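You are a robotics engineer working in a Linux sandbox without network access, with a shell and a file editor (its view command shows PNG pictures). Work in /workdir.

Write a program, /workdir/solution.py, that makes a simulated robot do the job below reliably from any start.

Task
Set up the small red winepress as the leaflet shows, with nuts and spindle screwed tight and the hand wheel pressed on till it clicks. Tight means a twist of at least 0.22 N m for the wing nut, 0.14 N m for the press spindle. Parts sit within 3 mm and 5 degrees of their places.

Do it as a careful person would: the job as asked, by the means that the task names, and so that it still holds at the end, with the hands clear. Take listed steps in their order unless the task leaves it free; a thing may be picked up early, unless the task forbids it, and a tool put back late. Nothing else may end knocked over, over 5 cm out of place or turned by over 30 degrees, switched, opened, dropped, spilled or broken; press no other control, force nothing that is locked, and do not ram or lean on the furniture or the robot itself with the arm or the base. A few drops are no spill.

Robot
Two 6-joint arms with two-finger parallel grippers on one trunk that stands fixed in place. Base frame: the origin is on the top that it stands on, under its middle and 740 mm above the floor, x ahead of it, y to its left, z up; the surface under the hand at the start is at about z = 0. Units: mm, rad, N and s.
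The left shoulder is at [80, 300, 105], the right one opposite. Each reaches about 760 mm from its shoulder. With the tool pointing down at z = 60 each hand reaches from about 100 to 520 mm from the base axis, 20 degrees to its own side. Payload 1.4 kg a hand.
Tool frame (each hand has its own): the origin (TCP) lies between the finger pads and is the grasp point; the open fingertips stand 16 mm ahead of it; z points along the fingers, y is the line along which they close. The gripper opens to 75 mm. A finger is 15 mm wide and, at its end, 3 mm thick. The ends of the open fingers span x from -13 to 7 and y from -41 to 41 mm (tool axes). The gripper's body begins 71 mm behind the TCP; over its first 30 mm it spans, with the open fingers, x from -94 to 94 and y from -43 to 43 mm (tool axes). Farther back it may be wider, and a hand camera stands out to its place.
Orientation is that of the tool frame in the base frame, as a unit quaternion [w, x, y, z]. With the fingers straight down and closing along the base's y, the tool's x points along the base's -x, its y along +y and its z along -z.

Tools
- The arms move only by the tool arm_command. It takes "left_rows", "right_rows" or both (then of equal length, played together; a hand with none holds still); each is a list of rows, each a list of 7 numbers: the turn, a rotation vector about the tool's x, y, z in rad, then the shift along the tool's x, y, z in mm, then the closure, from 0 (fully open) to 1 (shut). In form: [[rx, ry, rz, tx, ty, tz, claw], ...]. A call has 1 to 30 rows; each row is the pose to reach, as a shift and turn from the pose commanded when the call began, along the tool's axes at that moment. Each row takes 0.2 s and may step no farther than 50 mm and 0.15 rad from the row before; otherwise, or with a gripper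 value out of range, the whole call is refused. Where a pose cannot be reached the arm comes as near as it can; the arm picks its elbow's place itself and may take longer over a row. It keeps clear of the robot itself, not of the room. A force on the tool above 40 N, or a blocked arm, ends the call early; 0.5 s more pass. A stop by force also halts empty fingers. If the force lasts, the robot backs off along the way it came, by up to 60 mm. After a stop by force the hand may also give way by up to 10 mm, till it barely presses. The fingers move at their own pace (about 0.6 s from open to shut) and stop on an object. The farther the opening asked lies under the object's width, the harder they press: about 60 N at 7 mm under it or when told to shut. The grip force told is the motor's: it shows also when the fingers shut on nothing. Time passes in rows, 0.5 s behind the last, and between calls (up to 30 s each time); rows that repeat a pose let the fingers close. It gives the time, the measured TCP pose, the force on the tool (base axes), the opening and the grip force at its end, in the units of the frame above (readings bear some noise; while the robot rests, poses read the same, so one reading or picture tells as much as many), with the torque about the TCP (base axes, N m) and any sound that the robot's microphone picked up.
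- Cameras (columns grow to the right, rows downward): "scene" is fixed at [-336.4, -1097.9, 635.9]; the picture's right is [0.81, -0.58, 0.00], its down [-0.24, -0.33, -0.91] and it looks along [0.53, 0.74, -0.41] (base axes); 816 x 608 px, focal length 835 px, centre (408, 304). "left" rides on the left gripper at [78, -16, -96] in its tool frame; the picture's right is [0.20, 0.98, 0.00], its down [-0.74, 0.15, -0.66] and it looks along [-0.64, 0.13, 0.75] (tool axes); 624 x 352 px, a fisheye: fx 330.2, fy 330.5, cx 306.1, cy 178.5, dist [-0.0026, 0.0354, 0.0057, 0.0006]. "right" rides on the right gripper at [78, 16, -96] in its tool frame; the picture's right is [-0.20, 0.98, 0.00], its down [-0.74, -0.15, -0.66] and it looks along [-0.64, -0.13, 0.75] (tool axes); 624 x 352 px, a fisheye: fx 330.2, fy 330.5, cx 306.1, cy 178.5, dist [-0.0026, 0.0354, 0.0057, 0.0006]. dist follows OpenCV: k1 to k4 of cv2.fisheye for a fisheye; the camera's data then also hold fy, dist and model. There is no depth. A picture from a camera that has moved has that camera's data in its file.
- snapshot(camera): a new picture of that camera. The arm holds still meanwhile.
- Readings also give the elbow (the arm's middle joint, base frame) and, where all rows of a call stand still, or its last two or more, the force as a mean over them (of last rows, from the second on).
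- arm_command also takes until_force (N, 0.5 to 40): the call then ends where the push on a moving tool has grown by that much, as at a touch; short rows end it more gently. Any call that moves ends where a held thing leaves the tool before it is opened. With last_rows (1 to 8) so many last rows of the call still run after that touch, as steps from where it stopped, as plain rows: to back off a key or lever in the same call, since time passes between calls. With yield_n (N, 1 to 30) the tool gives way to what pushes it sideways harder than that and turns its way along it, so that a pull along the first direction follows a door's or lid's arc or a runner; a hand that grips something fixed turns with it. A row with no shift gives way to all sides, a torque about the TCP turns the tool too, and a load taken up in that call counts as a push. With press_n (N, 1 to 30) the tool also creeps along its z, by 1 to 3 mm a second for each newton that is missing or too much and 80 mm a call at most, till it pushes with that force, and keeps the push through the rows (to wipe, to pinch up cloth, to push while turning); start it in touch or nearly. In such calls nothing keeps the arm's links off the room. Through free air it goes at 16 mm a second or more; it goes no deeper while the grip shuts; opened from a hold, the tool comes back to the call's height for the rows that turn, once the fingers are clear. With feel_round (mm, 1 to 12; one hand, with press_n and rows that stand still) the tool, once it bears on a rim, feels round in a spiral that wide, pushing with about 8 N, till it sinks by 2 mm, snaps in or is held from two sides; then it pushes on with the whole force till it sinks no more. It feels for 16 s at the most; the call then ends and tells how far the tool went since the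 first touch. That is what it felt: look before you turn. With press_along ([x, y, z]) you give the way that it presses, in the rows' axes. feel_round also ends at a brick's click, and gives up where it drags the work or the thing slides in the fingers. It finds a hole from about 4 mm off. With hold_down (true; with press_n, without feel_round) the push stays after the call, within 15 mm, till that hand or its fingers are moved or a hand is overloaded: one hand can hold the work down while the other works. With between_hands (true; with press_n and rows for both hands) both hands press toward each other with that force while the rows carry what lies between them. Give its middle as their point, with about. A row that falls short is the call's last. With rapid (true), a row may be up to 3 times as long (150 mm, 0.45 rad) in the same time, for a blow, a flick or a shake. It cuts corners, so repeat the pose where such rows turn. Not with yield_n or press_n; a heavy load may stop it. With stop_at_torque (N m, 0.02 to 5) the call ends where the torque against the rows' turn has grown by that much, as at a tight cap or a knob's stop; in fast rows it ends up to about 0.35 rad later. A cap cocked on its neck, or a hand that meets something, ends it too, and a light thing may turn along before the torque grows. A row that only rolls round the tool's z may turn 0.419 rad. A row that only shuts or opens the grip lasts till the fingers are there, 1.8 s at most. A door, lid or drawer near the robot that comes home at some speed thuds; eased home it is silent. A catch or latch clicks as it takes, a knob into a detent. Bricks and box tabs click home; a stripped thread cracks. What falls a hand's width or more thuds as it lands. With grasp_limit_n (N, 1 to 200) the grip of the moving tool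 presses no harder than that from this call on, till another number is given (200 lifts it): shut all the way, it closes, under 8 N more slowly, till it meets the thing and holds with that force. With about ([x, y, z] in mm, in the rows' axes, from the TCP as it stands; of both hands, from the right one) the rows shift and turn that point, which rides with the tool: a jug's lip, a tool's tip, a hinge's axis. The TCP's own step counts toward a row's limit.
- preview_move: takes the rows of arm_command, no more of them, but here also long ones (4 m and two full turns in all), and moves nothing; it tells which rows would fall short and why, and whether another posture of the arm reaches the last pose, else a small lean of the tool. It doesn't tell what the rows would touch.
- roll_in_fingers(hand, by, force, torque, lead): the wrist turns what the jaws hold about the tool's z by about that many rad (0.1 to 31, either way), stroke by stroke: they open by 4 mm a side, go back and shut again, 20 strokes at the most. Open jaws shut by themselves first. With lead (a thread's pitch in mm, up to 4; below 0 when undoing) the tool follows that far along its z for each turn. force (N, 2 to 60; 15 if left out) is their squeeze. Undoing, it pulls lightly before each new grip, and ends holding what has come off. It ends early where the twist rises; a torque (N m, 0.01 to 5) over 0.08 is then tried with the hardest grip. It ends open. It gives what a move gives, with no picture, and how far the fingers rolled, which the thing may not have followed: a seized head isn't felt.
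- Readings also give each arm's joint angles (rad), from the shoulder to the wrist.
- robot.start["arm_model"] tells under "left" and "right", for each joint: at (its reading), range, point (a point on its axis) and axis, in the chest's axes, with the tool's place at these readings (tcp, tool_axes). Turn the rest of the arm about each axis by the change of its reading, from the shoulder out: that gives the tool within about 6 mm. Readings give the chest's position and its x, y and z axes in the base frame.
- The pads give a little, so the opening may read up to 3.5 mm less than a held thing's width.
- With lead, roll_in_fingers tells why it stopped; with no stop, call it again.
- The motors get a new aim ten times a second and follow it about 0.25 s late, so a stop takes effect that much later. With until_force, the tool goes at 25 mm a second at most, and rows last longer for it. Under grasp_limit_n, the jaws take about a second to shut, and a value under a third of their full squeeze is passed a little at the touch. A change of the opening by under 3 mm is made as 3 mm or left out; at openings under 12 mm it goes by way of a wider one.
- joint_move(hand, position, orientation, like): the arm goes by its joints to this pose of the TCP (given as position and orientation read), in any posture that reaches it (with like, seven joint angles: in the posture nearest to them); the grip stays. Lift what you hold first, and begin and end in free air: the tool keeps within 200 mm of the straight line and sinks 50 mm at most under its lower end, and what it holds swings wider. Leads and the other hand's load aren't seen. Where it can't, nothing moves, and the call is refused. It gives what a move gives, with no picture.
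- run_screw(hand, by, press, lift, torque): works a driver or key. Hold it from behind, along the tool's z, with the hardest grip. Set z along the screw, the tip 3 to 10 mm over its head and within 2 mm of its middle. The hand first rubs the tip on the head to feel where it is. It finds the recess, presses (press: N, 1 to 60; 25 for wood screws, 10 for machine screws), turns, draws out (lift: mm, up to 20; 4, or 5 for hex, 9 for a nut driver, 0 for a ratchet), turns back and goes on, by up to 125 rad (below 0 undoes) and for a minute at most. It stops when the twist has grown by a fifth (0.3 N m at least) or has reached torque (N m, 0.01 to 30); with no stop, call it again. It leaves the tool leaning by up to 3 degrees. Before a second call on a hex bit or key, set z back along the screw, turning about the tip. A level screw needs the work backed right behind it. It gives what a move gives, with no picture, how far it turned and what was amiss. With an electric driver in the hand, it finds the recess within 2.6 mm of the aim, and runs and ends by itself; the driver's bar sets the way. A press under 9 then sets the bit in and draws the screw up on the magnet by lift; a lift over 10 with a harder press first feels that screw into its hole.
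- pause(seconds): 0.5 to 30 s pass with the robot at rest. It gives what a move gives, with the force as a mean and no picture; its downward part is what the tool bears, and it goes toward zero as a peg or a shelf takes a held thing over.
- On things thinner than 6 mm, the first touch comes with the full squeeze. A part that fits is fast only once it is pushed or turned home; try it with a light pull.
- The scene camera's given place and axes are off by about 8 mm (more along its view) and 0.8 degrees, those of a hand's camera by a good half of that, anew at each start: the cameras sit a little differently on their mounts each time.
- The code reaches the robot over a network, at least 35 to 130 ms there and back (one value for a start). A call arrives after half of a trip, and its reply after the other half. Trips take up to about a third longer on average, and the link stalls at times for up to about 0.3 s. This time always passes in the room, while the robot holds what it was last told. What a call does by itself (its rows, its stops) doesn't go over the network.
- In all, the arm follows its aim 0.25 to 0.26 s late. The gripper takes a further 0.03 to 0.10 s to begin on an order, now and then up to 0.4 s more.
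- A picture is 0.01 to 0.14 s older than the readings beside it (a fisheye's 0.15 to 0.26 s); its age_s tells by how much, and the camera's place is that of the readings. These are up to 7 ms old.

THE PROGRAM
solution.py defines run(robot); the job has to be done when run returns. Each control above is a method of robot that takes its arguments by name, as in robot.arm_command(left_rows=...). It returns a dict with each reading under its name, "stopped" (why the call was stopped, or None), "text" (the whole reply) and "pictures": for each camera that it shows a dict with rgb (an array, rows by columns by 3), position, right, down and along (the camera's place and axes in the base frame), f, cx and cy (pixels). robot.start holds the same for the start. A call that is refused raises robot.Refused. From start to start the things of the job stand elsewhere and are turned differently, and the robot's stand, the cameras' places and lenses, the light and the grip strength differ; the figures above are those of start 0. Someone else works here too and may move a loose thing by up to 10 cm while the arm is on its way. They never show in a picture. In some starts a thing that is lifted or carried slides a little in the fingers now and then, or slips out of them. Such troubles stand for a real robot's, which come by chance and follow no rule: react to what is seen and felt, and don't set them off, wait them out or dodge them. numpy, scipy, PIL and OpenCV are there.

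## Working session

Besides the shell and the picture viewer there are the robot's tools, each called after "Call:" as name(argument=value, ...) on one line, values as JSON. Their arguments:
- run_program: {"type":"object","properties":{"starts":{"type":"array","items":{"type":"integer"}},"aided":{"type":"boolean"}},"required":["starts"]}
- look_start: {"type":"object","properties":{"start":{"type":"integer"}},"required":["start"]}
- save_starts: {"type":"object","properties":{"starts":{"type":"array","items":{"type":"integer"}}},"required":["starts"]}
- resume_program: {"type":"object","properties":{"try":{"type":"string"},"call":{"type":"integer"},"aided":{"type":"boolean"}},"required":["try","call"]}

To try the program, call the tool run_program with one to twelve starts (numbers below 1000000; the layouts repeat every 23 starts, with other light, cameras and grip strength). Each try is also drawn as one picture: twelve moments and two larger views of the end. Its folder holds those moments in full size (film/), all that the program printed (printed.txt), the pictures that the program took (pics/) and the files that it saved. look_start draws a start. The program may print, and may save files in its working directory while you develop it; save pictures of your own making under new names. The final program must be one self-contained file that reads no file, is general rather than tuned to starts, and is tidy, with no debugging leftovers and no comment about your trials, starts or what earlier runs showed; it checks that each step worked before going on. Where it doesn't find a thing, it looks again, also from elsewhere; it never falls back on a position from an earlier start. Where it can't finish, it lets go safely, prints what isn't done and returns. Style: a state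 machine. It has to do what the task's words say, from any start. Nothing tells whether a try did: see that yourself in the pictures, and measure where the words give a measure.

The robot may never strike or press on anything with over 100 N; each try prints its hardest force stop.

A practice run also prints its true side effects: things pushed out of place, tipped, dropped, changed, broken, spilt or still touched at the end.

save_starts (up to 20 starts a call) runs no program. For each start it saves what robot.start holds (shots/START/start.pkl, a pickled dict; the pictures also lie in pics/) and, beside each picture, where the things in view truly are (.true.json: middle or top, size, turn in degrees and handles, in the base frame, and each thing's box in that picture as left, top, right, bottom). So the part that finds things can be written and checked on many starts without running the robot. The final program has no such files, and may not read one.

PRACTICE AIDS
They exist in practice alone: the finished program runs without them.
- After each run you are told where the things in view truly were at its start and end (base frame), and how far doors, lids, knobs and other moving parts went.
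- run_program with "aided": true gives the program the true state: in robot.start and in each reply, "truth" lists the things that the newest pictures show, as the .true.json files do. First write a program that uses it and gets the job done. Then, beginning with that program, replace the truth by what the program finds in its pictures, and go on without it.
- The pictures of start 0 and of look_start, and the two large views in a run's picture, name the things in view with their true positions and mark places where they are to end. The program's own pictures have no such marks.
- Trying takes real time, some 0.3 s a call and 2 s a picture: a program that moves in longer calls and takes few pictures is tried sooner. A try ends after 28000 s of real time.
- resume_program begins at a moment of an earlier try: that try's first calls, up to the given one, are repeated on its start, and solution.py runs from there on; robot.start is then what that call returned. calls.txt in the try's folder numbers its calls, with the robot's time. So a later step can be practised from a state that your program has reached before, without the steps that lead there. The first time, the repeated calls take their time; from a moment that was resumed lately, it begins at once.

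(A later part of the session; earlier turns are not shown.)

```bash
cd /workdir; cat src/85_hands.py
```

```text
# ---------------------------------------------------------------------------
# What one hand does: taking, fitting, screwing, pressing and letting go
# ---------------------------------------------------------------------------

MOVED_ON_TABLE = np.array([5, 5, 0.2, 0.002, 0.002, 0.1])
IN_HAND = np.array([0.8, 0.25, 0.8, 0.006, 0.008, 0.01])
SLID_IN_HAND = np.array([1, 1, 4, 0.015, 0.015, 0.02])
LET_GO = np.array([1, 1, 1, 0.015, 0.015, 0.025])
ON_THREAD = np.array([0.2, 0.2, 0.3, 0.003, 0.003, 0.03])
PLAY = np.array([0.3, 0.3, 0.05, 0.001, 0.001, 0.005])
ROW_STEP = np.array([1, 1, 1, 0.02, 0.02, 0.03, 0.4])
SPIRAL = [key(0, np.sqrt(k) * np.array([np.cos(2.4 * k), np.sin(2.4 * k)])) for k in range(10)]
SWING = 0.55
TABLE = types.SimpleNamespace(pose=np.eye(4))


def bearing(pose):
    return heading(pose[:3, 1]) - np.pi / 2


def convincing(thing):
    """The support that a picture has to give a thing; less for one that was found again after a miss."""
    return CONVINCING * 0.8 ** len(thing.missed_at)


class Hand(Pilot):
    def __init__(self, scene, arm):
        super().__init__(scene, arm)
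        self.hold = self.grasped = None
        self.tried = []

    def pinch(self, hold):
        return self.arm.pose @ inv(hold.pose) @ hold.pinch

    def move_to(self, pose, speed=8, free=True):
        self.arm.follow(within_limits(self.arm.straight(pose), 0.015), speed, free)

    def settle_at(self, pose, tolerance, point=ORIGIN):
        """Works off what the friction has left between a point of the tool and where the pose wants it."""
        for _ in range(4):
            if norm((apply(self.arm.pose, point) - apply(pose, point)) * [1, 1, 0.5]) < tolerance:
                break
            self.arm.settle(within_limits(self.arm.tool.joints_for(pose), 0.015), point)

    def try_posture(self, pose):
        """Travels to a pose. The posture is noted, so that a step that has to be redone is done differently."""
        self.tried.append(self.arm.tool.joints_for(pose))
        self.travel(self.tried[-1])

    def inspect(self, thing, doubt, instead=None, as_wanted=lambda: True):
        """Looks at a thing, also from elsewhere unless it shows as wanted, and tells whether it was seen."""
        sights, seen = [], False
        while True:
            shown = self.scene.examine(self.arm, thing, doubt, instead=instead) > convincing(thing)
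            if shown and as_wanted():
                return True
            sights.append(unit(thing.middle - self.arm.eye.pose[:3, 3]))
            seen, q = seen or shown, self.viewpoint(thing.middle, 190, 50, sights) if len(sights) < 3 else None
            if q is None:
                return seen
            self.travel(q)

    def look_round(self, point):
        """Pictures of the table round a point, from several sides."""
        pictures = []
        self.arm.grip(FULL_OPENING)
        for pitch in (75, 60, 60):
            q = self.viewpoint(point, 290, pitch, [unit(point - picture.eye.pose[:3, 3]) for picture in pictures])
            if q is not None:
                self.travel(q)
                pictures.append(self.arm.still_picture())
        return pictures

    def look_everywhere(self):
        pictures = []
        for q, opening in zip(mirrored(SURVEY, self.arm.side), SURVEY_OPENINGS):
            if self.room(q[None], FULL_OPENING)[0] > WIDE - 6:
                self.arm.grip(opening)
                self.travel(q)
                pictures.append(self.arm.still_picture())
        self.park()
        return pictures

    def approach(self, thing, twin, hold):
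        """Goes down to a thing with open fingers, unless the pictures on the way show that it is gone."""
        arm = self.arm
        grasp = thing.pose @ twin @ hold.pose
        top = apply(thing.pose, thing.shape.ends.reshape(-1, 3))[:, 2].max()
        arm.grip(hold.opening)
        self.try_posture(shift(z=top + 40 - grasp[2, 3]) @ grasp)
        if self.scene.examine(arm, thing, MOVED_ON_TABLE) < convincing(thing):
            return False
        self.move_to(shift(z=14) @ thing.pose @ twin @ hold.pose, 10)
        return self.scene.examine(arm, thing, MOVED_ON_TABLE / 3) > 0.8 * convincing(thing)

    def take(self, thing, twin, hold):
        arm, part = self.arm, PARTS[thing.kind]
        pose = thing.pose @ twin
        self.move_to(pose @ hold.pose, 5)
        self.settle_at(pose @ hold.pose, 1.6, FINGERTIP)
        if hold.sink:
            rows = arm.tool.joints_for(descent(*-hold.sink * np.linspace(0, 1.5, 12).clip(0, 1)) @ pose @ hold.pose)
            arm.bear(rows, FINGERTIP, np.linspace(-1, 1.5, 12).clip(0), SWING * np.linspace(1, 0, 12))
        else:
            arm.relax()
        off = six_vector(inv(pose @ hold.pinch) @ self.pinch(hold))
        arm.grip(0, part.force)
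        if not hold.fits(arm.opening):
            opening = arm.opening
            arm.grip(hold.opening)
            raise Trouble(f"the fingers closed to {opening:.0f} mm on the {thing.kind}")
        self.hold, arm.held, thing.missed_at = hold, thing, []
        thing.put(self.pinch(hold) @ inv(hold.pinch @ motion(off * [1, 0, 1, 0, 1, 0])), IN_HAND, arm.tool, self.pinch(hold))
        self.grasped = thing.local.value
        arm.friction.expect_load(0.6)
        self.move_to(shift(z=part.lift) @ arm.pose, 6)
        self.look_at_load()

    def has_load(self):
        return self.arm.opening > 2.5

    def look_at_load(self):
        if not self.has_load():
            raise Trouble(f"the {self.arm.held.kind} has slipped out of the fingers")
        self.scene.examine(self.arm, self.arm.held, SLID_IN_HAND, shift(*self.pinch(self.hold)[:3, 3]))

    def tool_pose(self, pose):
        """Where the tool is when its load has this pose."""
        return pose @ inv(self.arm.held.local.value)

    def guide(self, berth, start, keys):
        """Aims the load from one key to the next; the soft arm yields to what it touches."""
        keys = np.r_[[start], keys]
        counts = (np.abs(np.diff(keys, axis=0)) / ROW_STEP).max(1).astype(int) + 1
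        rows = [np.linspace(a, b, n + 1)[1:] for a, b, n in zip(keys, keys[1:], counts)]
        rows = np.concatenate(rows + [keys[-1:]] * 6)
        swings = SWING * np.minimum(1, np.arange(len(rows))[::-1] / 6)
        q = self.arm.tool.joints_for(self.tool_pose(berth.pose(rows)))
        self.arm.bear(q, self.arm.held.local.value[:3, 3], rows[:, 6], swings)

    def line_up(self, berth, place):
        thing = self.arm.held
        self.move_to(self.tool_pose(berth.pose(place)), 4)
        berth.base.loosen(PLAY)
        self.look_at_load()
        if not self.hold.fits(self.arm.opening):
            raise Trouble(f"the {thing.kind} has turned in the fingers")
        self.settle_at(self.tool_pose(berth.pose(place)), 0.8, thing.local.value[:3, 3])

    def try_seat(self, berth, aim):
        """One try to get the load from above its seat to where it is let go."""
        thing = self.arm.held
        part = PARTS[thing.kind]
        last = part.entry[-1] + aim
        self.line_up(berth, last)
        if len(part.catch):
            self.guide(berth, last, part.catch + aim)
            if berth.offset(thing)[1] > part.caught:
                return False
            aim = key(0, berth.place(thing)[:2])
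            last = part.catch[-1] + aim
        self.guide(berth, last, part.home + aim)
        aside, above, _ = berth.offset(thing)
        return above < part.deep and (part.stride > 0 or aside < 1.3)

    def insert(self, berth):
        """Carries the load to its seat and tries, aiming a little differently each time, till it is in."""
        arm, part = self.arm, PARTS[self.arm.held.kind]
        self.try_posture(self.tool_pose(berth.pose(part.entry[0])))
        self.look_at_load()
        for place in part.entry[1:-1]:
            self.move_to(self.tool_pose(berth.pose(place)), 6)
        for aim in SPIRAL:
            if self.try_seat(berth, aim * part.stride):
                return
            arm.relax()
            self.move_to(shift(z=max(2, part.entry[-1, 2] - berth.offset(arm.held)[1])) @ arm.pose, 4, False)
        for place in part.entry[-2::-1]:
            self.move_to(self.tool_pose(berth.pose(place)), 6)
        raise Trouble(f"the {arm.held.kind} doesn't go into its seat")

    def set_down(self, spot):
        arm, thing = self.arm, self.arm.held
        self.try_posture(self.tool_pose(shift(z=18) @ spot))
        self.look_at_load()
        self.move_to(self.tool_pose(shift(z=4) @ spot), 4, False)
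        place = shift(*spot[:3, 3])
        self.guide(Berth(TABLE, place, inv(place) @ spot), key(4), [key(-1), key(-1, down=0.5)])
        self.let_go(None)
        thing.put(shift(*(thing.pose - spot)[:2, 3]) @ spot, ON_TABLE)

    def let_go(self, parent):
        arm, thing = self.arm, self.arm.held
        arm.relax()
        thing.put(thing.pose, LET_GO, parent)
        arm.held = None
        arm.grip(min(FULL_OPENING, arm.opening + 9))
        arm.friction.expect_load(0)

    def drag(self, thing, hooked, pull):
        """Draws a thing over the table with the shut fingertips."""
        arm, before = self.arm, thing.middle
        arm.grip(0, 10)
        self.travel(arm.tool.joints_for(shift(z=25) @ hooked))
        self.scene.examine(arm, thing, MOVED_ON_TABLE)
        hooked = shift(*(thing.middle - before)[:2]) @ hooked
        self.move_to(hooked, 5)
        self.settle_at(hooked, 2, FINGER_EDGE)
        self.move_to(shift(*pull + 8 * unit(pull)) @ hooked, 6, False)
        arm.relax()
        self.move_to(shift(*25 * UP - 6 * unit(pull)) @ arm.pose, 6, False)
        thing.put(shift(*pull) @ thing.pose, ON_TABLE)

    def press(self, wheel, thumb):
        """Presses two fingertips on the wheel's web, harder and harder, and tells whether it clicked."""
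        arm, clicked = self.arm, False
        arm.grip(THUMB_OPENING)
        self.travel(arm.tool.joints_for(shift(*apply(wheel.pose, (WEB_TOP + 14) * UP)) @ thumb))
        self.scene.examine(arm, wheel, LET_GO)
        pose = shift(*apply(wheel.pose, WEB_TOP * UP)) @ thumb
        self.move_to(shift(z=8) @ pose, 4)
        self.settle_at(shift(z=8) @ pose, 1, FINGER_EDGE)
        self.move_to(shift(z=-2) @ pose, 3, False)
        rows, forces = np.tile(arm.tool.joints_for(shift(z=-2) @ pose), (5, 1)), np.zeros(5)
        for force in CLICK_FORCES:
            forces = np.linspace(forces[-1], force, 6)[1:]
            arm.bear(rows, FINGER_EDGE, forces)
            clicked = "click" in arm.reply["text"]
            if clicked or norm((arm.pose - pose)[:2, 3]) > 8:
                break
        arm.bear(rows, FINGER_EDGE, np.linspace(forces[-1], 0, 5))
        self.move_to(shift(z=16) @ pose, 6, False)
        return clicked


class Screwing:
    """Turns a part on its thread, stroke by stroke, between the bearings `high` and `low`."""

    def __init__(self, thing, hand, grips, low, high):
        self.thing, self.hand, self.arm, self.thread = thing, hand, hand.arm, THREADS[thing.kind]
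        self.grips, self.low, self.high = grips, low, high
        self.grip, self.strokes, self.snug = None, 0, False

    axis = property(lambda self: shift(*self.thing.pose[:3, 3]))
    bearing = property(lambda self: self.low + (bearing(self.arm.pose) - self.low + 0.6) % (2 * np.pi) - 0.6)

    def take_hold(self):
        """Goes back round the part with open fingers, and pinches it as far back as it allows."""
        arm, hand, thread = self.arm, self.hand, self.thread
        period = 2 * np.pi / len(thread.twins)
        yaw = heading(self.thing.pose[:, 0])
        starts = [self.high - (self.high - yaw - (pinch.azimuth - 90) * DEG) % period for pinch in thread.pinches]
        grip, start = int(np.argmax(starts)), max(starts)
        arm.grip(thread.opening)
        arm.fix_aim()
        if self.grip is None:
            hand.travel(arm.tool.joints_for(shift(z=20) @ self.axis @ turn(2, start) @ self.grips[grip]))
        else:
            part = np.linspace(0, 1, 12)[1:]
            way = turn(2, self.bearing + part * (start - self.bearing)) @ between(*self.grips[[self.grip, grip]], part)
            arm.follow(arm.tool.joints_for(self.axis @ way), 42)
        if self.grip is None or self.strokes % 3 == 0 or self.snug:
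            hand.scene.examine(arm, self.thing, 3 * ON_THREAD)
        pose = self.axis @ turn(2, start) @ self.grips[grip]
        if norm((arm.pose - pose)[:3, 3]) > 5:
            hand.move_to(pose, 5)
        hand.settle_at(pose, 2.2)
        arm.relax()
        arm.grip(0)
        self.grip, self.strokes = grip, self.strokes + 1
        if not max(0.5, thread.pinches[grip].width - 6) < arm.opening < thread.pinches[grip].width + 4:
            raise Trouble(f"the fingers closed to {arm.opening:.0f} mm on the {self.thing.kind}")
        self.held_at, self.held = self.bearing, (arm.pose, self.thing.pose)

    def screwed(self, angles):
        """The motion of the part when it is turned on from where it was pinched."""
        origin = self.held[1][:3, 3]
        return shift(z=-angles * self.thread.lead / (2 * np.pi)) @ about(origin, turn(2, -angles))

    def turn_through(self, angles, **options):
        arm = self.arm
        try:
            arm.send(arm.lead_for(arm.tool.joints_for(self.screwed(angles) @ self.held[0])), **options)
        finally:
            self.thing.put(self.screwed(self.held_at - self.bearing) @ self.held[1], ON_THREAD, self.thing.parent)

    def run_down(self):
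        """A whole stroke, unless the part comes snug on the way."""
        stroke = self.held_at - self.low
        try:
            angles = np.linspace(0, stroke, int(stroke / 0.1) + 2)
            self.turn_through(np.r_[angles[1:], stroke], stop_at_torque=self.thread.snug)
        except Trouble:
            if "torque" not in str(self.arm.reply["stopped"]):
                raise
            self.snug = True
        self.snug |= self.arm.twist > self.thread.snug

    def tighten(self):
        """Turns on in small steps, and tells whether the twist has reached its mark."""
        arm, opening, twists = self.arm, self.arm.opening, []
        for angle in np.arange(self.held_at - self.bearing, self.held_at - self.low + 0.05, 5 * DEG)[1:]:
            self.turn_through(angle - np.array([2, 0, 0]) * DEG)
            twists.append(arm.twist)
            if len(twists) > 1 and twists[-1] > self.thread.tight and twists[-2] > 0.7 * self.thread.tight:
                return True
            if abs(arm.opening - opening) > 2:
                break
        self.snug = max(twists, default=1) > 0.6 * self.thread.snug
        return False

    def let_go(self):
        self.arm.relax()
        self.arm.grip(self.thread.opening)
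        self.arm.fix_aim()
        self.hand.withdraw()
```

```bash
cd /workdir; cat src/90_job.py; cat dev/job.py dev/dbg.py
```

```text
# ---------------------------------------------------------------------------
# The job, as a state machine
# ---------------------------------------------------------------------------

PATIENCE = 12
MOST_STROKES = 70
FASTENED = ("nut", "spindle", "wheel")


class State(enum.Enum):
    SURVEY = "survey"
    CHOOSE = "choose"
    SEARCH = "search"
    DRAG = "drag"
    FETCH = "fetch"
    SET_DOWN = "set_down"
    INSERT = "insert"
    CHECK = "check"
    GRIP_THREAD = "grip_thread"
    RUN_DOWN = "run_down"
    TIGHTEN = "tighten"
    CLICK = "click"
    ADVANCE = "advance"
    REVIEW = "review"
    RECOVER = "recover"
    FINISH = "finish"
    DONE = "done"


class Job:
    """Each state is a method that does its work, checks it and returns the next state."""

    def __init__(self, robot):
        self.scene = Scene(robot)
        self.hands = [Hand(self.scene, arm) for arm in self.scene.arms]
        self.planner = Planner(self.scene, self.hands)
        self.todo = {kind: list(part.seats) for kind, part in PARTS.items()}
        self.kind = self.seat = self.thing = self.hand = self.plan = self.berth = self.screwing = None
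        self.setbacks = 0

    def run(self, state=State.SURVEY):
        while state is not State.DONE:
            try:
                state = getattr(self, state.value)()
            except Trouble as trouble:
                print(f"{state.name}: {trouble}")
                state = self.setback(State.RECOVER)
        left = [kind for kind, seats in self.todo.items() if seats]
        print("Not done: " + ", ".join(left) + "." if left else "The winepress is set up.")

    def use(self, hand):
        """Makes a hand the working one, with the other out of its way."""
        self.hand = next(other for other in self.hands if other is not hand)
        self.hand.park()
        self.hand = hand

    def setback(self, state):
        """Goes on to a state, unless the present step has had too many setbacks."""
        self.setbacks += 1
        return state if self.setbacks <= PATIENCE else State.FINISH if self.setbacks <= PATIENCE + 4 else State.DONE

    def miss(self):
        """The thing isn't where it was taken to be; a stave may have been moved with its rack."""
        thing = self.thing
        thing.missed_at.append(thing.middle)
        if thing.parent is self.scene.one("rack") and len(thing.missed_at) == 1:
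            thing = thing.parent
            thing.missed_at.append(thing.middle)
        thing.found = False
        return self.setback(State.SEARCH)

    def survey(self):
        self.scene.take_stock()
        return State.CHOOSE if self.scene.press.known else self.setback(State.SURVEY)

    def choose(self):
        self.kind = next((kind for kind, seats in self.todo.items() if seats), None)
        if self.kind is None:
            return State.REVIEW
        loose = [thing for thing in self.scene.all(self.kind) if not thing.seated]
        found = [thing for thing in loose if thing.known]
        self.thing = (found or loose)[0]
        if not found:
            return self.setback(State.SEARCH)
        seats = self.todo[self.kind]
        misplaced = [thing for thing in found if thing.parent is self.scene.one(PARTS[self.kind].base)]
        if not misplaced:
            seats.insert(0, seats.pop(self.planner.hardest(self.thing, seats)))
        self.seat, self.plan = seats[0], self.planner.plan(misplaced or found, seats[0])
        return State.FETCH if self.plan else self.setback(State.DRAG)

    def search(self):
        """Looks round the place where the thing was last, and then over the whole table."""
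        thing = self.thing.parent if self.thing.found else self.thing
        least = 0.4 if thing.parent else 0.15
        if thing.missed_at:
            place = thing.missed_at[-1] * [1, 1, 0]
            self.use(min(self.hands, key=lambda hand: norm(place - hand.arm.base)))
            top = TopView(self.hand.look_round(place), place[:2] + [[-200], [200]])
            self.scene.locate(thing, top, RESTS[thing.kind], least + 0.1)
        if not thing.found and not (thing.parent and len(thing.missed_at) < 3):
            self.use(self.hands[0])
            top = TopView([picture for hand in self.hands for picture in hand.look_everywhere()], AREA)
            self.scene.locate(thing, top, RESTS[thing.kind], least)
        if thing.parent:
            thing.found = True
            return State.CHECK if thing.seated else State.CHOOSE
        thing.seated = False
        self.setbacks += 0 if thing.found else 2
        return State.CHOOSE

    def drag(self):
        drag = self.planner.drag(self.thing)
        if drag is None:
            print(f"The {self.kind} is out of reach.")
            return State.FINISH
        self.use(drag[0])
        self.hand.drag(self.thing, *drag[1:])
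        return self.miss()

    def fetch(self):
        plan = self.plan
        self.thing, self.berth = plan.thing, None
        self.use(plan.hand)
        if not self.hand.approach(plan.thing, plan.twin, plan.hold):
            return self.miss()
        self.hand.take(plan.thing, plan.twin, plan.hold)
        return State.INSERT if plan.spot is None else State.SET_DOWN

    def set_down(self):
        """Lays the load on the table. What doesn't stand there may roll, and is looked for anew."""
        spot = self.planner.spot_for_load(self.hand) if self.plan.spot is None else self.plan.spot
        self.plan.spot = self.berth = None
        self.hand.set_down(spot)
        self.hand.withdraw()
        standing = spot[2, 2] > 0.9 and self.hand.inspect(self.thing, MOVED_ON_TABLE)
        return self.setback(State.CHOOSE) if standing else self.miss()

    def insert(self):
        self.berth = self.planner.berth_for_load(self.hand, self.seat)
        if self.berth is None:
            return State.SET_DOWN
        self.hand.insert(self.berth)
        self.hand.let_go(self.berth.base)
        self.thing.seated = True
        return State.CHECK

    def sits_well(self):
        part = PARTS[self.kind]
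        aside, above, lean = self.berth.offset(self.thing)
        highest = part.deep + 1 if self.kind in FASTENED else 3
        return aside < (4 if part.stride else 2.2) and above < highest and lean < 5 * DEG

    def seated_pose(self):
        return self.berth.on_axis(self.thing) if self.kind in FASTENED else self.berth.pose(key(0))

    def check(self):
        """Looks whether the part that was let go sits as it should."""
        thing, part = self.thing, PARTS[self.kind]
        self.hand.withdraw()
        if not self.hand.inspect(thing, 2 * LET_GO, self.seated_pose(), self.sits_well):
            return self.miss()
        if not self.sits_well():
            thing.seated = False
            aside, above, lean = self.berth.offset(thing)
            raise Trouble(f"the {self.kind} is {aside:.1f} mm beside its seat, {above:.1f} mm above it "
                          f"and leans by {lean / DEG:.0f} degrees")
        if part.stride:
            thing.put(self.seated_pose(), part.play, self.berth.base, self.seated_pose())
        self.screwing = None
        return State.GRIP_THREAD if self.kind in THREADS else State.CLICK if self.kind in FASTENED else State.ADVANCE

    def grip_thread(self):
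        if self.screwing is None:
            self.screwing = Screwing(self.thing, *self.planner.window(self.thing))
            self.use(self.screwing.hand)
        if self.screwing.strokes > MOST_STROKES:
            self.screwing.let_go()
            return State.FINISH
        self.screwing.take_hold()
        return State.TIGHTEN if self.screwing.snug else State.RUN_DOWN

    def run_down(self):
        self.screwing.run_down()
        if self.screwing.snug:
            return State.TIGHTEN
        self.hand.arm.relax()
        return State.GRIP_THREAD

    def tighten(self):
        if not self.screwing.tighten():
            self.hand.arm.relax()
            return State.GRIP_THREAD
        self.screwing.let_go()
        self.hand.inspect(self.thing, 3 * ON_THREAD)
        return State.ADVANCE

    def click(self):
        hand, thumb = self.planner.thumb(self.thing)
        self.use(hand)
        clicked = hand.press(self.thing, thumb)
        hand.inspect(self.thing, 2 * LET_GO, self.berth.pose(key(0)))
        if not clicked:
            raise Trouble("the wheel didn't click")
        return State.ADVANCE

    def advance(self):
        self.todo[self.kind].pop(0)
        self.thing.missed_at = []
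        self.setbacks, self.thing = 0, None
        for hand in self.hands:
            hand.tried = []
        return State.CHOOSE

    def review(self):
        """The beaker is the one part that nothing holds in place, so it gets a last look."""
        self.kind, self.thing = "beaker", self.scene.one("beaker")
        self.berth = Berth(self.scene.press, PARTS["beaker"].seats[0], np.eye(4))
        self.use(min(self.hands, key=lambda hand: norm(self.thing.middle - hand.arm.base)))
        seen = self.hand.inspect(self.thing, 2 * LET_GO, self.berth.pose(key(0)), self.sits_well)
        if not seen or self.berth.offset(self.thing)[0] > 3.5:
            self.todo["beaker"] = [self.berth.seat]
            return State.CHECK
        return State.FINISH

    def recover(self):
        """Gets the working hand clear after a trouble, and goes back to the step that has to be redone."""
        if self.hand is None:
            return State.SURVEY
        hand, arm, thing = self.hand, self.hand.arm, self.thing
        if arm.held:
            part = PARTS[self.kind]
            aside, above, _ = self.berth.offset(thing) if self.berth else (np.inf, np.inf, 0)
            if hand.has_load() and aside < 5 and above < part.caught:
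                thing.seated = True
            elif not hand.has_load():
                thing.seated = aside < 15 and above < part.entry[0, 2] + 10
            if thing.seated or not hand.has_load():
                hand.let_go(self.berth.base if thing.seated else None)
                if not thing.seated:
                    return self.miss()
        elif arm.claw == 1:
            arm.grip(arm.opening + 15)
        if self.berth:
            self.berth.base.loosen(5 * PLAY)
        hand.withdraw()
        arm.fix_aim()
        if arm.held:
            return State.INSERT if self.setbacks % 2 and hand.hold.fits(arm.opening) else State.SET_DOWN
        return State.CHECK if thing and thing.seated else State.CHOOSE

    def finish(self):
        """Lays down what is still held and takes the hands clear."""
        for self.hand in self.hands if self.scene.bench else ():
            arm = self.hand.arm
            arm.fix_aim()
            if arm.held and self.hand.has_load():
                self.hand.set_down(self.planner.spot_for_load(self.hand))
            elif arm.claw == 1:
                arm.held = None
                arm.grip(arm.opening + 15)
            self.hand.park()
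        return State.DONE


def run(robot):
    Job(robot).run()
# dev tail: logs, checkpoints, resume
import glob, traceback, json
CFG = json.load(open(os.environ.get('CFG', '/workdir/dev/cfg.json'))); json.dump(CFG, open('cfg.json', 'w'))
def _wrap(cls, name, after):
    f = getattr(cls, name)
    def g(s, *a, **k):
        r = f(s, *a, **k); after(s, r, *a, **k); return r
    setattr(cls, name, g)
def _rel(b, t): return fmt(inv(b.frame) @ t.pose @ inv(b.turned))
def _F(arm): return np.array(arm.reply[arm.hand + '_force'])
_wrap(Hand, 'line_up', lambda s, r, b, p: log('  lined', _rel(b, s.arm.held), 'want', fmt(p[:6]), 'F', _F(s.arm)))
_wrap(Hand, 'guide', lambda s, r, b, a, k: log('  guided', _rel(b, s.arm.held), 'want', fmt(k[-1][:6]), 'F', _F(s.arm), 'open', s.arm.opening))
_wrap(Hand, 'try_seat', lambda s, r, b, aim: log('  try_seat', r, aim[:2]))
_wrap(Hand, 'take', lambda s, r, t, tw, h: log('  took', s.arm.hand, 'open', s.arm.opening, 'w', h.width, 'pitch', round(h.pitch / DEG), 'grip', s.arm.reply[s.arm.hand + '_grip_force']))
_wrap(Hand, 'let_go', lambda s, r, p: log('  let go'))
def _turned(s, r, angles, **k):
    log(f'   turn {angles[-1]/DEG:.0f} got {(s.held_at-s.bearing)/DEG:.0f} twist {s.arm.twist:.2f} open {s.arm.opening:.1f} z {s.thing.pose[2,3]:.1f}', 'F', _F(s.arm), 'drift', (s.arm.pose - s.screwed(s.held_at - s.bearing) @ s.held[0])[:3, 3])
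_wrap(Screwing, 'turn_through', _turned)
_wrap(Screwing, 'take_hold', lambda s, r: log(f'  stroke {s.strokes} grip {s.grip} at {(s.held_at-s.low)/DEG:.0f} open {s.arm.opening:.1f} twist {s.arm.twist:.2f}', truth(s.thing.kind, s.thing.middle)))
_read = Arm.read
KEYS = set()
def _read2(s, r):
    _read(s, r)
    new = set(r) - KEYS; KEYS.update(r)
    odd = [k for k in r if not k.startswith(('left_', 'right_', 'chest', 'left joints', 'right joints')) and k not in ('t', 'text', 'stopped', 'pictures', 'truth')]
    if odd: log('   reply', {k: r[k] for k in odd})
Arm.read = _read2
def _now(job): return max(a.reply['t'] for a in job.scene.arms)
def dev_run(job, state):
    t0 = time.time()
    while state is not State.DONE:
        if state is State.CHOOSE or state is State.CLICK or (state is State.GRIP_THREAD and job.screwing is None):
            os.makedirs('ck', exist_ok=True); save((job, state, REC.n, REC.last), f'ck/{REC.n:04d}.pkl')
            if job.kind in CFG.get('stop_after', []) and not job.todo[job.kind]: state = State.FINISH
        if state not in (State.GRIP_THREAD, State.RUN_DOWN):
            log(state.name, job.kind, f't {_now(job):.0f} real {time.time()-t0:.0f} cpu {time.process_time():.0f}')
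        was = state
        try:
            state = getattr(job, state.value)()
        except Trouble as trouble:
            print(f'[{REC.n}] {state.name}: {trouble}'); log('TROUBLE', state.name, trouble)
            state = job.setback(State.RECOVER)
        if was is State.CHOOSE and state is State.FETCH:
            p = job.plan; log(f' plan {job.kind} {p.hand.arm.hand} cost {p.cost:.1f} w {p.hold.width} pitch {p.hold.pitch/DEG:.0f} spot {p.spot is not None} seat', fmt(job.seat))
        if was is State.CHECK and job.thing and job.berth:
            log('  sits', _rel(job.berth, job.thing), truth(job.kind, job.thing.middle))
        if job.setbacks > CFG.get('patience', 99) and state is not State.DONE and was is not State.FINISH: state = State.FINISH
    print('left', [k for k, v in job.todo.items() if v])
    print(f'calls {REC.n} t {_now(job):.0f} real {time.time()-t0:.0f} cpu {time.process_time():.0f}')
def _mark(r): return (r.get('t'), str(r.get('left_joint angles')), str(r.get('right_joint angles')))
_put = Recorder.put
def _put2(s, name, k, r):
    _put(s, name, k, r)
    if isinstance(r, dict): s.last = _mark(r)
Recorder.put = _put2
def run(robot):
    robot = Recorder(robot)
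    try:
        if robot.start.get('t', 1) > 0.5:
            job, state, robot.n, _ = restore('/workdir/runs/' + CFG['resume'][str(START)], robot)
            for a in job.scene.arms: a.robot = robot
        else: job, state = Job(robot), State.SURVEY
        dev_run(job, state)
    except Exception:
        print(f'[{robot.n}] CRASH', traceback.format_exc()[-900:])
# dev helpers: overlays of every examined picture, checkpoints
def _crop(im, cx, cy, w, h, z, lab='', gain=1.0):
    M = np.float32([[z, 0, -(cx - w / 2) * z + (z - 1) / 2], [0, z, -(cy - h / 2) * z + (z - 1) / 2]])
    o = cv2.warpAffine(im, M, (int(w * z), int(h * z)), flags=cv2.INTER_CUBIC)
    return np.ascontiguousarray((255 * (o / 255.) ** (1 / gain)).astype(np.uint8)[..., ::-1])
LOGF = None
def log(*a):
    global LOGF
    LOGF = LOGF or open('dev.txt', 'w')
    print(f'[{REC.n}]', *a, file=LOGF, flush=True)
def fmt(T):
    v = six_vector(T) if np.ndim(T) == 2 else T
    return '(' + ' '.join(f'{x:.1f}' for x in v[:3]) + ' | ' + ' '.join(f'{x/DEG:.1f}' for x in v[3:]) + ')'
_snap = Arm.snapshot
def _snapshot(s, eye=None):
    global LAST
    LAST = _snap(s, eye); return LAST
Arm.snapshot = _snapshot
def overlay(sc, pic, name):
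    im = _crop(pic.rgb, 312, 176, 624, 352, 2, gain=1.25)
    for sg in sc.sightings([pic], sc.parts(), 2):
        if sg.edges.count:
            for u, v in (sg.edges.uv + .5) * 2 - .5: cv2.rectangle(im, (int(u), int(v)), (int(u) + 1, int(v) + 1), (0, 255, 0), -1)
    cv2.putText(im, f'{REC.n} {name}', (330, 60), 0, .8, (0, 255, 255), 2); os.makedirs('ov', exist_ok=True)
    cv2.imwrite(f'ov/{REC.n:04d}.jpg', im, [cv2.IMWRITE_JPEG_QUALITY, 90])
_exam = Scene.examine
def _examine(s, arm, thing, *a, **k):
    l0, t0 = thing.local.value, arm.pose; r = _exam(s, arm, thing, *a, **k)
    log(f' examine {thing.kind} sup {r:.2f} moved', fmt(inv(l0) @ thing.local.value), 'tool', fmt(inv(t0) @ arm.pose)); overlay(s, LAST, thing.kind); return r
Scene.examine = _examine
def truth(kind, near):
    for r in reversed(REC.truths):
        L = [t for t in r if kind in t['name'].split()[-1]]
        if L:
            t = min(L, key=lambda t: norm(np.array(t['centre']) - near)); return t['centre'], t['yaw'], t['tilt']
START = int(os.getcwd().split('start')[-1].split('_')[0])
```

```bash
cd /workdir; cat src/40_vision.py
```

```text
# ---------------------------------------------------------------------------
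# Pictures: projection, edges and features
# ---------------------------------------------------------------------------

NUDGE = np.array([0.05] * 3 + [2e-4] * 3)
NUDGES = motion(np.diag(NUDGE))
EDGE_BIAS = 0.3
OPPONENT_COLOURS = np.float32([[0.33, 0.8, 0.3], [0.33, -0.8, 0.3], [0.33, 0, -0.6]])


def hidden(points, triangles, slack=1.0):
    """Which points lie behind a triangle, as seen from the origin."""
    if not len(triangles) or not len(points):
        return np.zeros(len(points), bool)
    sides = np.cross(triangles, np.roll(triangles, -1, 1))
    volume = (sides[:, 0] * triangles[:, 2]).sum(1)
    sides, volume = np.float32(sides[volume < 0]), np.float32(volume[volume < 0])
    rays = np.float32(points * (1 - slack / norm(points))[:, None])
    a, b, c = (rays @ sides[:, k].T for k in range(3))
    return ((np.maximum(np.maximum(a, b), c) <= 0) & (a + b + c < volume)).any(1)


def sample(image, uv, how=cv2.INTER_LINEAR):
    return cv2.remap(image, np.float32(uv), None, how, borderMode=cv2.BORDER_REPLICATE)


def colour_gradients(rgb):
    """The gradients of three opponent colours, and how large noise makes them."""
    colours = cv2.GaussianBlur(np.float32(rgb), (0, 0), 0.6) @ OPPONENT_COLOURS
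    gx, gy = cv2.Sobel(colours, -1, 1, 0) / 8, cv2.Sobel(colours, -1, 0, 1) / 8
    return gx, gy, 0.7 + 0.012 * cv2.blur(colours[..., 0], (9, 9))


def edge_maps(gx, gy, noise):
    """For eight directions of the normal: how surely an edge runs through each pixel."""
    xx, xy, yy = (np.einsum("ijk,ijk->ij", a, b) / noise ** 2 for a, b in ((gx, gx), (gx, gy), (gy, gy)))
    maps = []
    for angle in np.arange(8) * np.pi / 8:
        c, s = float(np.cos(angle)), float(np.sin(angle))
        across = np.abs(c * c * xx + 2 * c * s * xy + s * s * yy)
        edge = np.maximum(0, np.sqrt(across) - 2 * np.sqrt(np.abs(xx + yy - across))) ** 2
        maps.append(edge / (edge + 6))
    return maps


def tints(rgb):
    """Redness, yellowness and brightness, on a log scale."""
    return np.log(np.float32(rgb) + 20) @ np.float32([[1, 0, 0], [-1, 1, 1], [0, -1, 0]])


def normal_index(tangent):
    return np.rint(heading(tangent) * 8 / np.pi + 4).astype(int) % 8


class Picture:
    """A picture of a hand's fisheye camera. `eye` is its frame, `wood` the table's tint in that camera."""

    def __init__(self, data, eye, opening, wood):
        self.rgb, self.eye, self.opening, self.wood = data["rgb"], eye, opening, wood
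        self.focal = np.array([data["f"], data["fy"]])
        self.centre = np.array([data["cx"], data["cy"]])
        self.lens = np.r_[np.asarray(data["dist"], float)[::-1], 1]
        self.size = np.array(self.rgb.shape[1::-1])
        self.gx, self.gy, self.noise = colour_gradients(self.rgb)
        self.place_gripper()

    def place_gripper(self):
        self.gripper = apply(inv(self.eye.local.value), gripper_triangles(self.opening))

    def project(self, points):
        r = np.hypot(points[..., 0], points[..., 1]) + 1e-9
        angle = np.arctan2(r, points[..., 2])
        scale = angle * np.polyval(self.lens, angle ** 2) / r
        return points[..., :2] * scale[..., None] * self.focal + self.centre

    def rays(self, uv):
        xy = (uv - self.centre) / self.focal
        angle = r = norm(xy)[..., None] + 1e-9
        for _ in range(8):
            angle = r / np.polyval(self.lens, angle ** 2)
        return np.concatenate([xy / r * np.sin(angle), np.cos(angle)], -1)

    def inside(self, uv, border=3):
        return ((uv > border) & (uv < self.size - 1 - border)).all(-1)

    def shows(self, points, screens):
        """Which points, given in the camera's frame, are in the picture and behind none of the screens."""
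        shown = self.inside(self.project(points))
        for triangles in screens:
            shown[shown] = ~hidden(points[shown], triangles)
        return shown

    def tints_at(self, points):
        return tints(sample(self.rgb, self.project(points)[None])[0]) if len(points) else np.zeros((0, 3))

    def against_wood(self, tint):
        """A tint less the wood's, free of the camera's colour cast and saturation."""
        return (tint - self.wood) / [self.wood[1] + self.wood[0], self.wood[1] + self.wood[0], 1]

    def open_pixels(self):
        """An image that is 0 where the gripper is in the way and 1 elsewhere."""
        mask = np.ones(self.rgb.shape[:2], np.float32)
        corners = self.gripper[(self.gripper[..., 2] > 1).all(1)]
        along = np.linspace(0, 1, 6)[:, None]
        rims = corners[:, :, None] * (1 - along) + np.roll(corners, -1, 1)[:, :, None] * along
        for rim in self.project(rims).reshape(len(corners), -1, 2):
            cv2.fillPoly(mask, [np.int32(np.rint(rim))], 0)
        return cv2.erode(mask, np.ones((7, 7)), borderValue=0)

    def features(self):
        """Rays and descriptors of SIFT features off the gripper."""
        grey = cv2.createCLAHE(2.0, (6, 4)).apply(cv2.cvtColor(self.rgb, cv2.COLOR_RGB2GRAY))
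        sift = cv2.SIFT_create(1500, contrastThreshold=0.015)
        points, descriptors = sift.detectAndCompute(grey, np.uint8(self.open_pixels()))
        if len(points) < 2:
            return np.zeros((0, 3)), np.zeros((0, 128))
        uv = np.array([point.pt for point in points]) - 0.25
        return self.rays(uv), np.sqrt(descriptors / descriptors.sum(1, keepdims=True))


def outline(shape, T, step):
    """Points, `step` radians apart, on the edges that show from the origin, with their tangents and edge numbers."""
    facing = (shape.normals * (inv(T)[:3, 3] - shape.ends[:, :1])).sum(2) > 0
    ends = shape.ends[(facing[:, 0] != facing[:, 1]) | (shape.sharp & facing[:, 0])]
    seen = apply(T, ends)
    lengths = norm(unit(seen[:, 0]) - unit(seen[:, 1])) / step
    total = np.r_[0, np.cumsum(lengths)]
    at = np.arange(0.5, total[-1])
    edge = np.searchsorted(total, at) - 1
    tangents = ends[edge, 1] - ends[edge, 0]
    points = ends[edge, 0] + ((at - total[edge]) / lengths[edge])[:, None] * tangents
    shown = ~hidden(apply(T, points), apply(T, shape.triangles))
    return points[shown], unit(tangents[shown]), edge[shown]


class Edges:
    """The outline of a shape in a picture, with the picture's edges near each of its points."""

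    def __init__(self, picture, shape, T, screens, reach):
        self.picture = picture
        points, tangents, lines = outline(shape, T, 4 / picture.focal[0])
        seen = apply(T, points)
        shown = picture.shows(seen, screens)
        self.points, self.tangents, self.lines = points[shown], tangents[shown], lines[shown]
        self.count = len(self.points)
        self.share = self.count / max(len(points), 1)
        if self.count:
            self.uv = picture.project(seen[shown])
            along = unit(picture.project(apply(T, self.points + 0.1 * self.tangents)) - self.uv)
            self.across = along[:, ::-1] * [1, -1]
            self.collect(along, reach)

    def collect(self, along, reach):
        """Keeps the four strongest edges on the normal of each point."""
        picture, steps = self.picture, span(reach, 0.5)
        lines = self.uv[:, None] + steps[:, None] * self.across[:, None]
        gx, gy = (sum(sample(g, lines + k * along[:, None], cv2.INTER_CUBIC) for k in (-1, 0, 1)) / 3
                  for g in (picture.gx, picture.gy))
        slope, skew = (norm(gx * d[:, :1, None] + gy * d[:, 1:, None]) for d in (self.across, along))
        strength = np.maximum(0, slope - 1.5 * skew) / sample(picture.noise, lines)
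        a, b, c = slope[:, :-2], slope[:, 1:-1], slope[:, 2:]
        strength = strength[:, 1:-1] * ((b >= a) & (b > c))
        places = steps[1:-1] + 0.25 * (a - c) / np.minimum(a - 2 * b + c, -1e-6)
        best = np.argsort(-strength, 1)[:, :4]
        strength = np.take_along_axis(strength, best, 1)
        self.found = np.take_along_axis(places, best, 1).clip(-reach, reach)
        self.trust = strength ** 2 / (strength ** 2 + 4) * np.sqrt(strength / (strength[:, :1] + 1e-6))

    def offsets(self, T):
        return ((self.picture.project(apply(T, self.points)) - self.uv) * self.across).sum(-1)

    def agreement(self, T, blur):
        """For each point, how well an edge of the picture lies on it."""
        misses = self.found - self.offsets(T)[..., None]
        return (self.trust * np.exp(-0.5 * (misses / blur) ** 2)).max(-1)

    def pull(self, T, blur):
        """Information and gradient for a small motion of the shape in its own axes."""
        offsets = self.offsets(T)
        misses = self.found - offsets[:, None]
        shares = self.trust * np.exp(-0.5 * (misses / blur) ** 2)
        total = shares.sum(1)
        miss = (shares * misses).sum(1) / (total + 1e-9)
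        J = (self.offsets(T @ NUDGES) - offsets) / NUDGE[:, None]
        weights = total / (total + 0.15) / blur ** 2
        weighted = J * weights
        shared = np.array([np.bincount(self.lines, row) for row in weighted])
        weighted -= (shared / (np.bincount(self.lines, weights) + EDGE_BIAS ** -2))[:, self.lines] * weights
        damping = np.eye(6) + weighted @ J.T @ self.common_error(T)
        return np.linalg.solve(damping, weighted @ J.T), np.linalg.solve(damping, weighted @ miss)

    def common_error(self, T):
        """The covariance of errors that all points share, which their number doesn't lessen."""
        middle = self.points.mean(0)
        sight = middle - inv(T)[:3, 3]
        sideways = 0.2 * norm(sight) / self.picture.focal[0]
        turning = sideways / (norm(self.points - middle).mean() + 1)
        cov = np.diag([sideways ** 2] * 3 + [turning ** 2] * 3)
        cov[:3, :3] += np.outer(sight, sight) * turning ** 2
        carry = adjoint(shift(*middle))
        return carry @ cov @ carry.T


class Overlap:
    """Features that two pictures share."""

    def __init__(self, first, second, features):
        self.eyes = first.eye, second.eye
        (rays_a, a), (rays_b, b) = features[first], features[second]
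        self.rays = np.zeros((2, 0, 3))
        if len(a) and len(b):
            likeness = a @ b.T
            match, top = likeness.argmax(1), np.partition(likeness, -2, 1)[:, -2:]
            mutual = likeness.argmax(0)[match] == np.arange(len(a))
            good = mutual & (1 - top[:, 1] < 0.6 * (1 - top[:, 0])) & (top[:, 1] > 0.85)
            self.rays = np.stack([rays_a[good], rays_b[match[good]]])

    def geometry(self, A, B):
        """Per feature: the pixels by which its rays miss each other, where they cross and how sharply."""
        a, b = (rays @ np.swapaxes(T[..., :3, :3], -1, -2) for rays, T in zip(self.rays, (A, B)))
        start = A[..., None, :3, 3]
        baseline = B[..., None, :3, 3] - start
        ta, tb, ab = np.cross(baseline, a), np.cross(baseline, b), np.cross(a, b)
        miss = 330 * (ta * b).sum(-1) / np.sqrt((ta * ta + tb * tb).sum(-1) + 1e-9)
        depth = (tb * ab).sum(-1) / ((ab * ab).sum(-1) + 1e-12)
        return miss, start + depth[..., None] * a, np.where(depth > 100, norm(ab), 0)

    def term(self, blur):
        A, B = (eye.pose for eye in self.eyes)
        miss, _, crossing = self.geometry(A, B)
        J = np.concatenate([(self.geometry(*moved)[0] - miss) / NUDGE[:, None]
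                            for moved in ((NUDGES @ A, B), (A, NUDGES @ B))])
        weighted = J * (crossing > 0) / (1 + (miss / blur) ** 2 / 2) ** 2 / blur ** 2
        return np.concatenate([eye.jacobian() for eye in self.eyes]), weighted @ J.T, -weighted @ miss

    def points(self):
        miss, points, crossing = self.geometry(*(eye.pose for eye in self.eyes))
        return points[(np.abs(miss) < 0.8) & (crossing > 0.2)]
```

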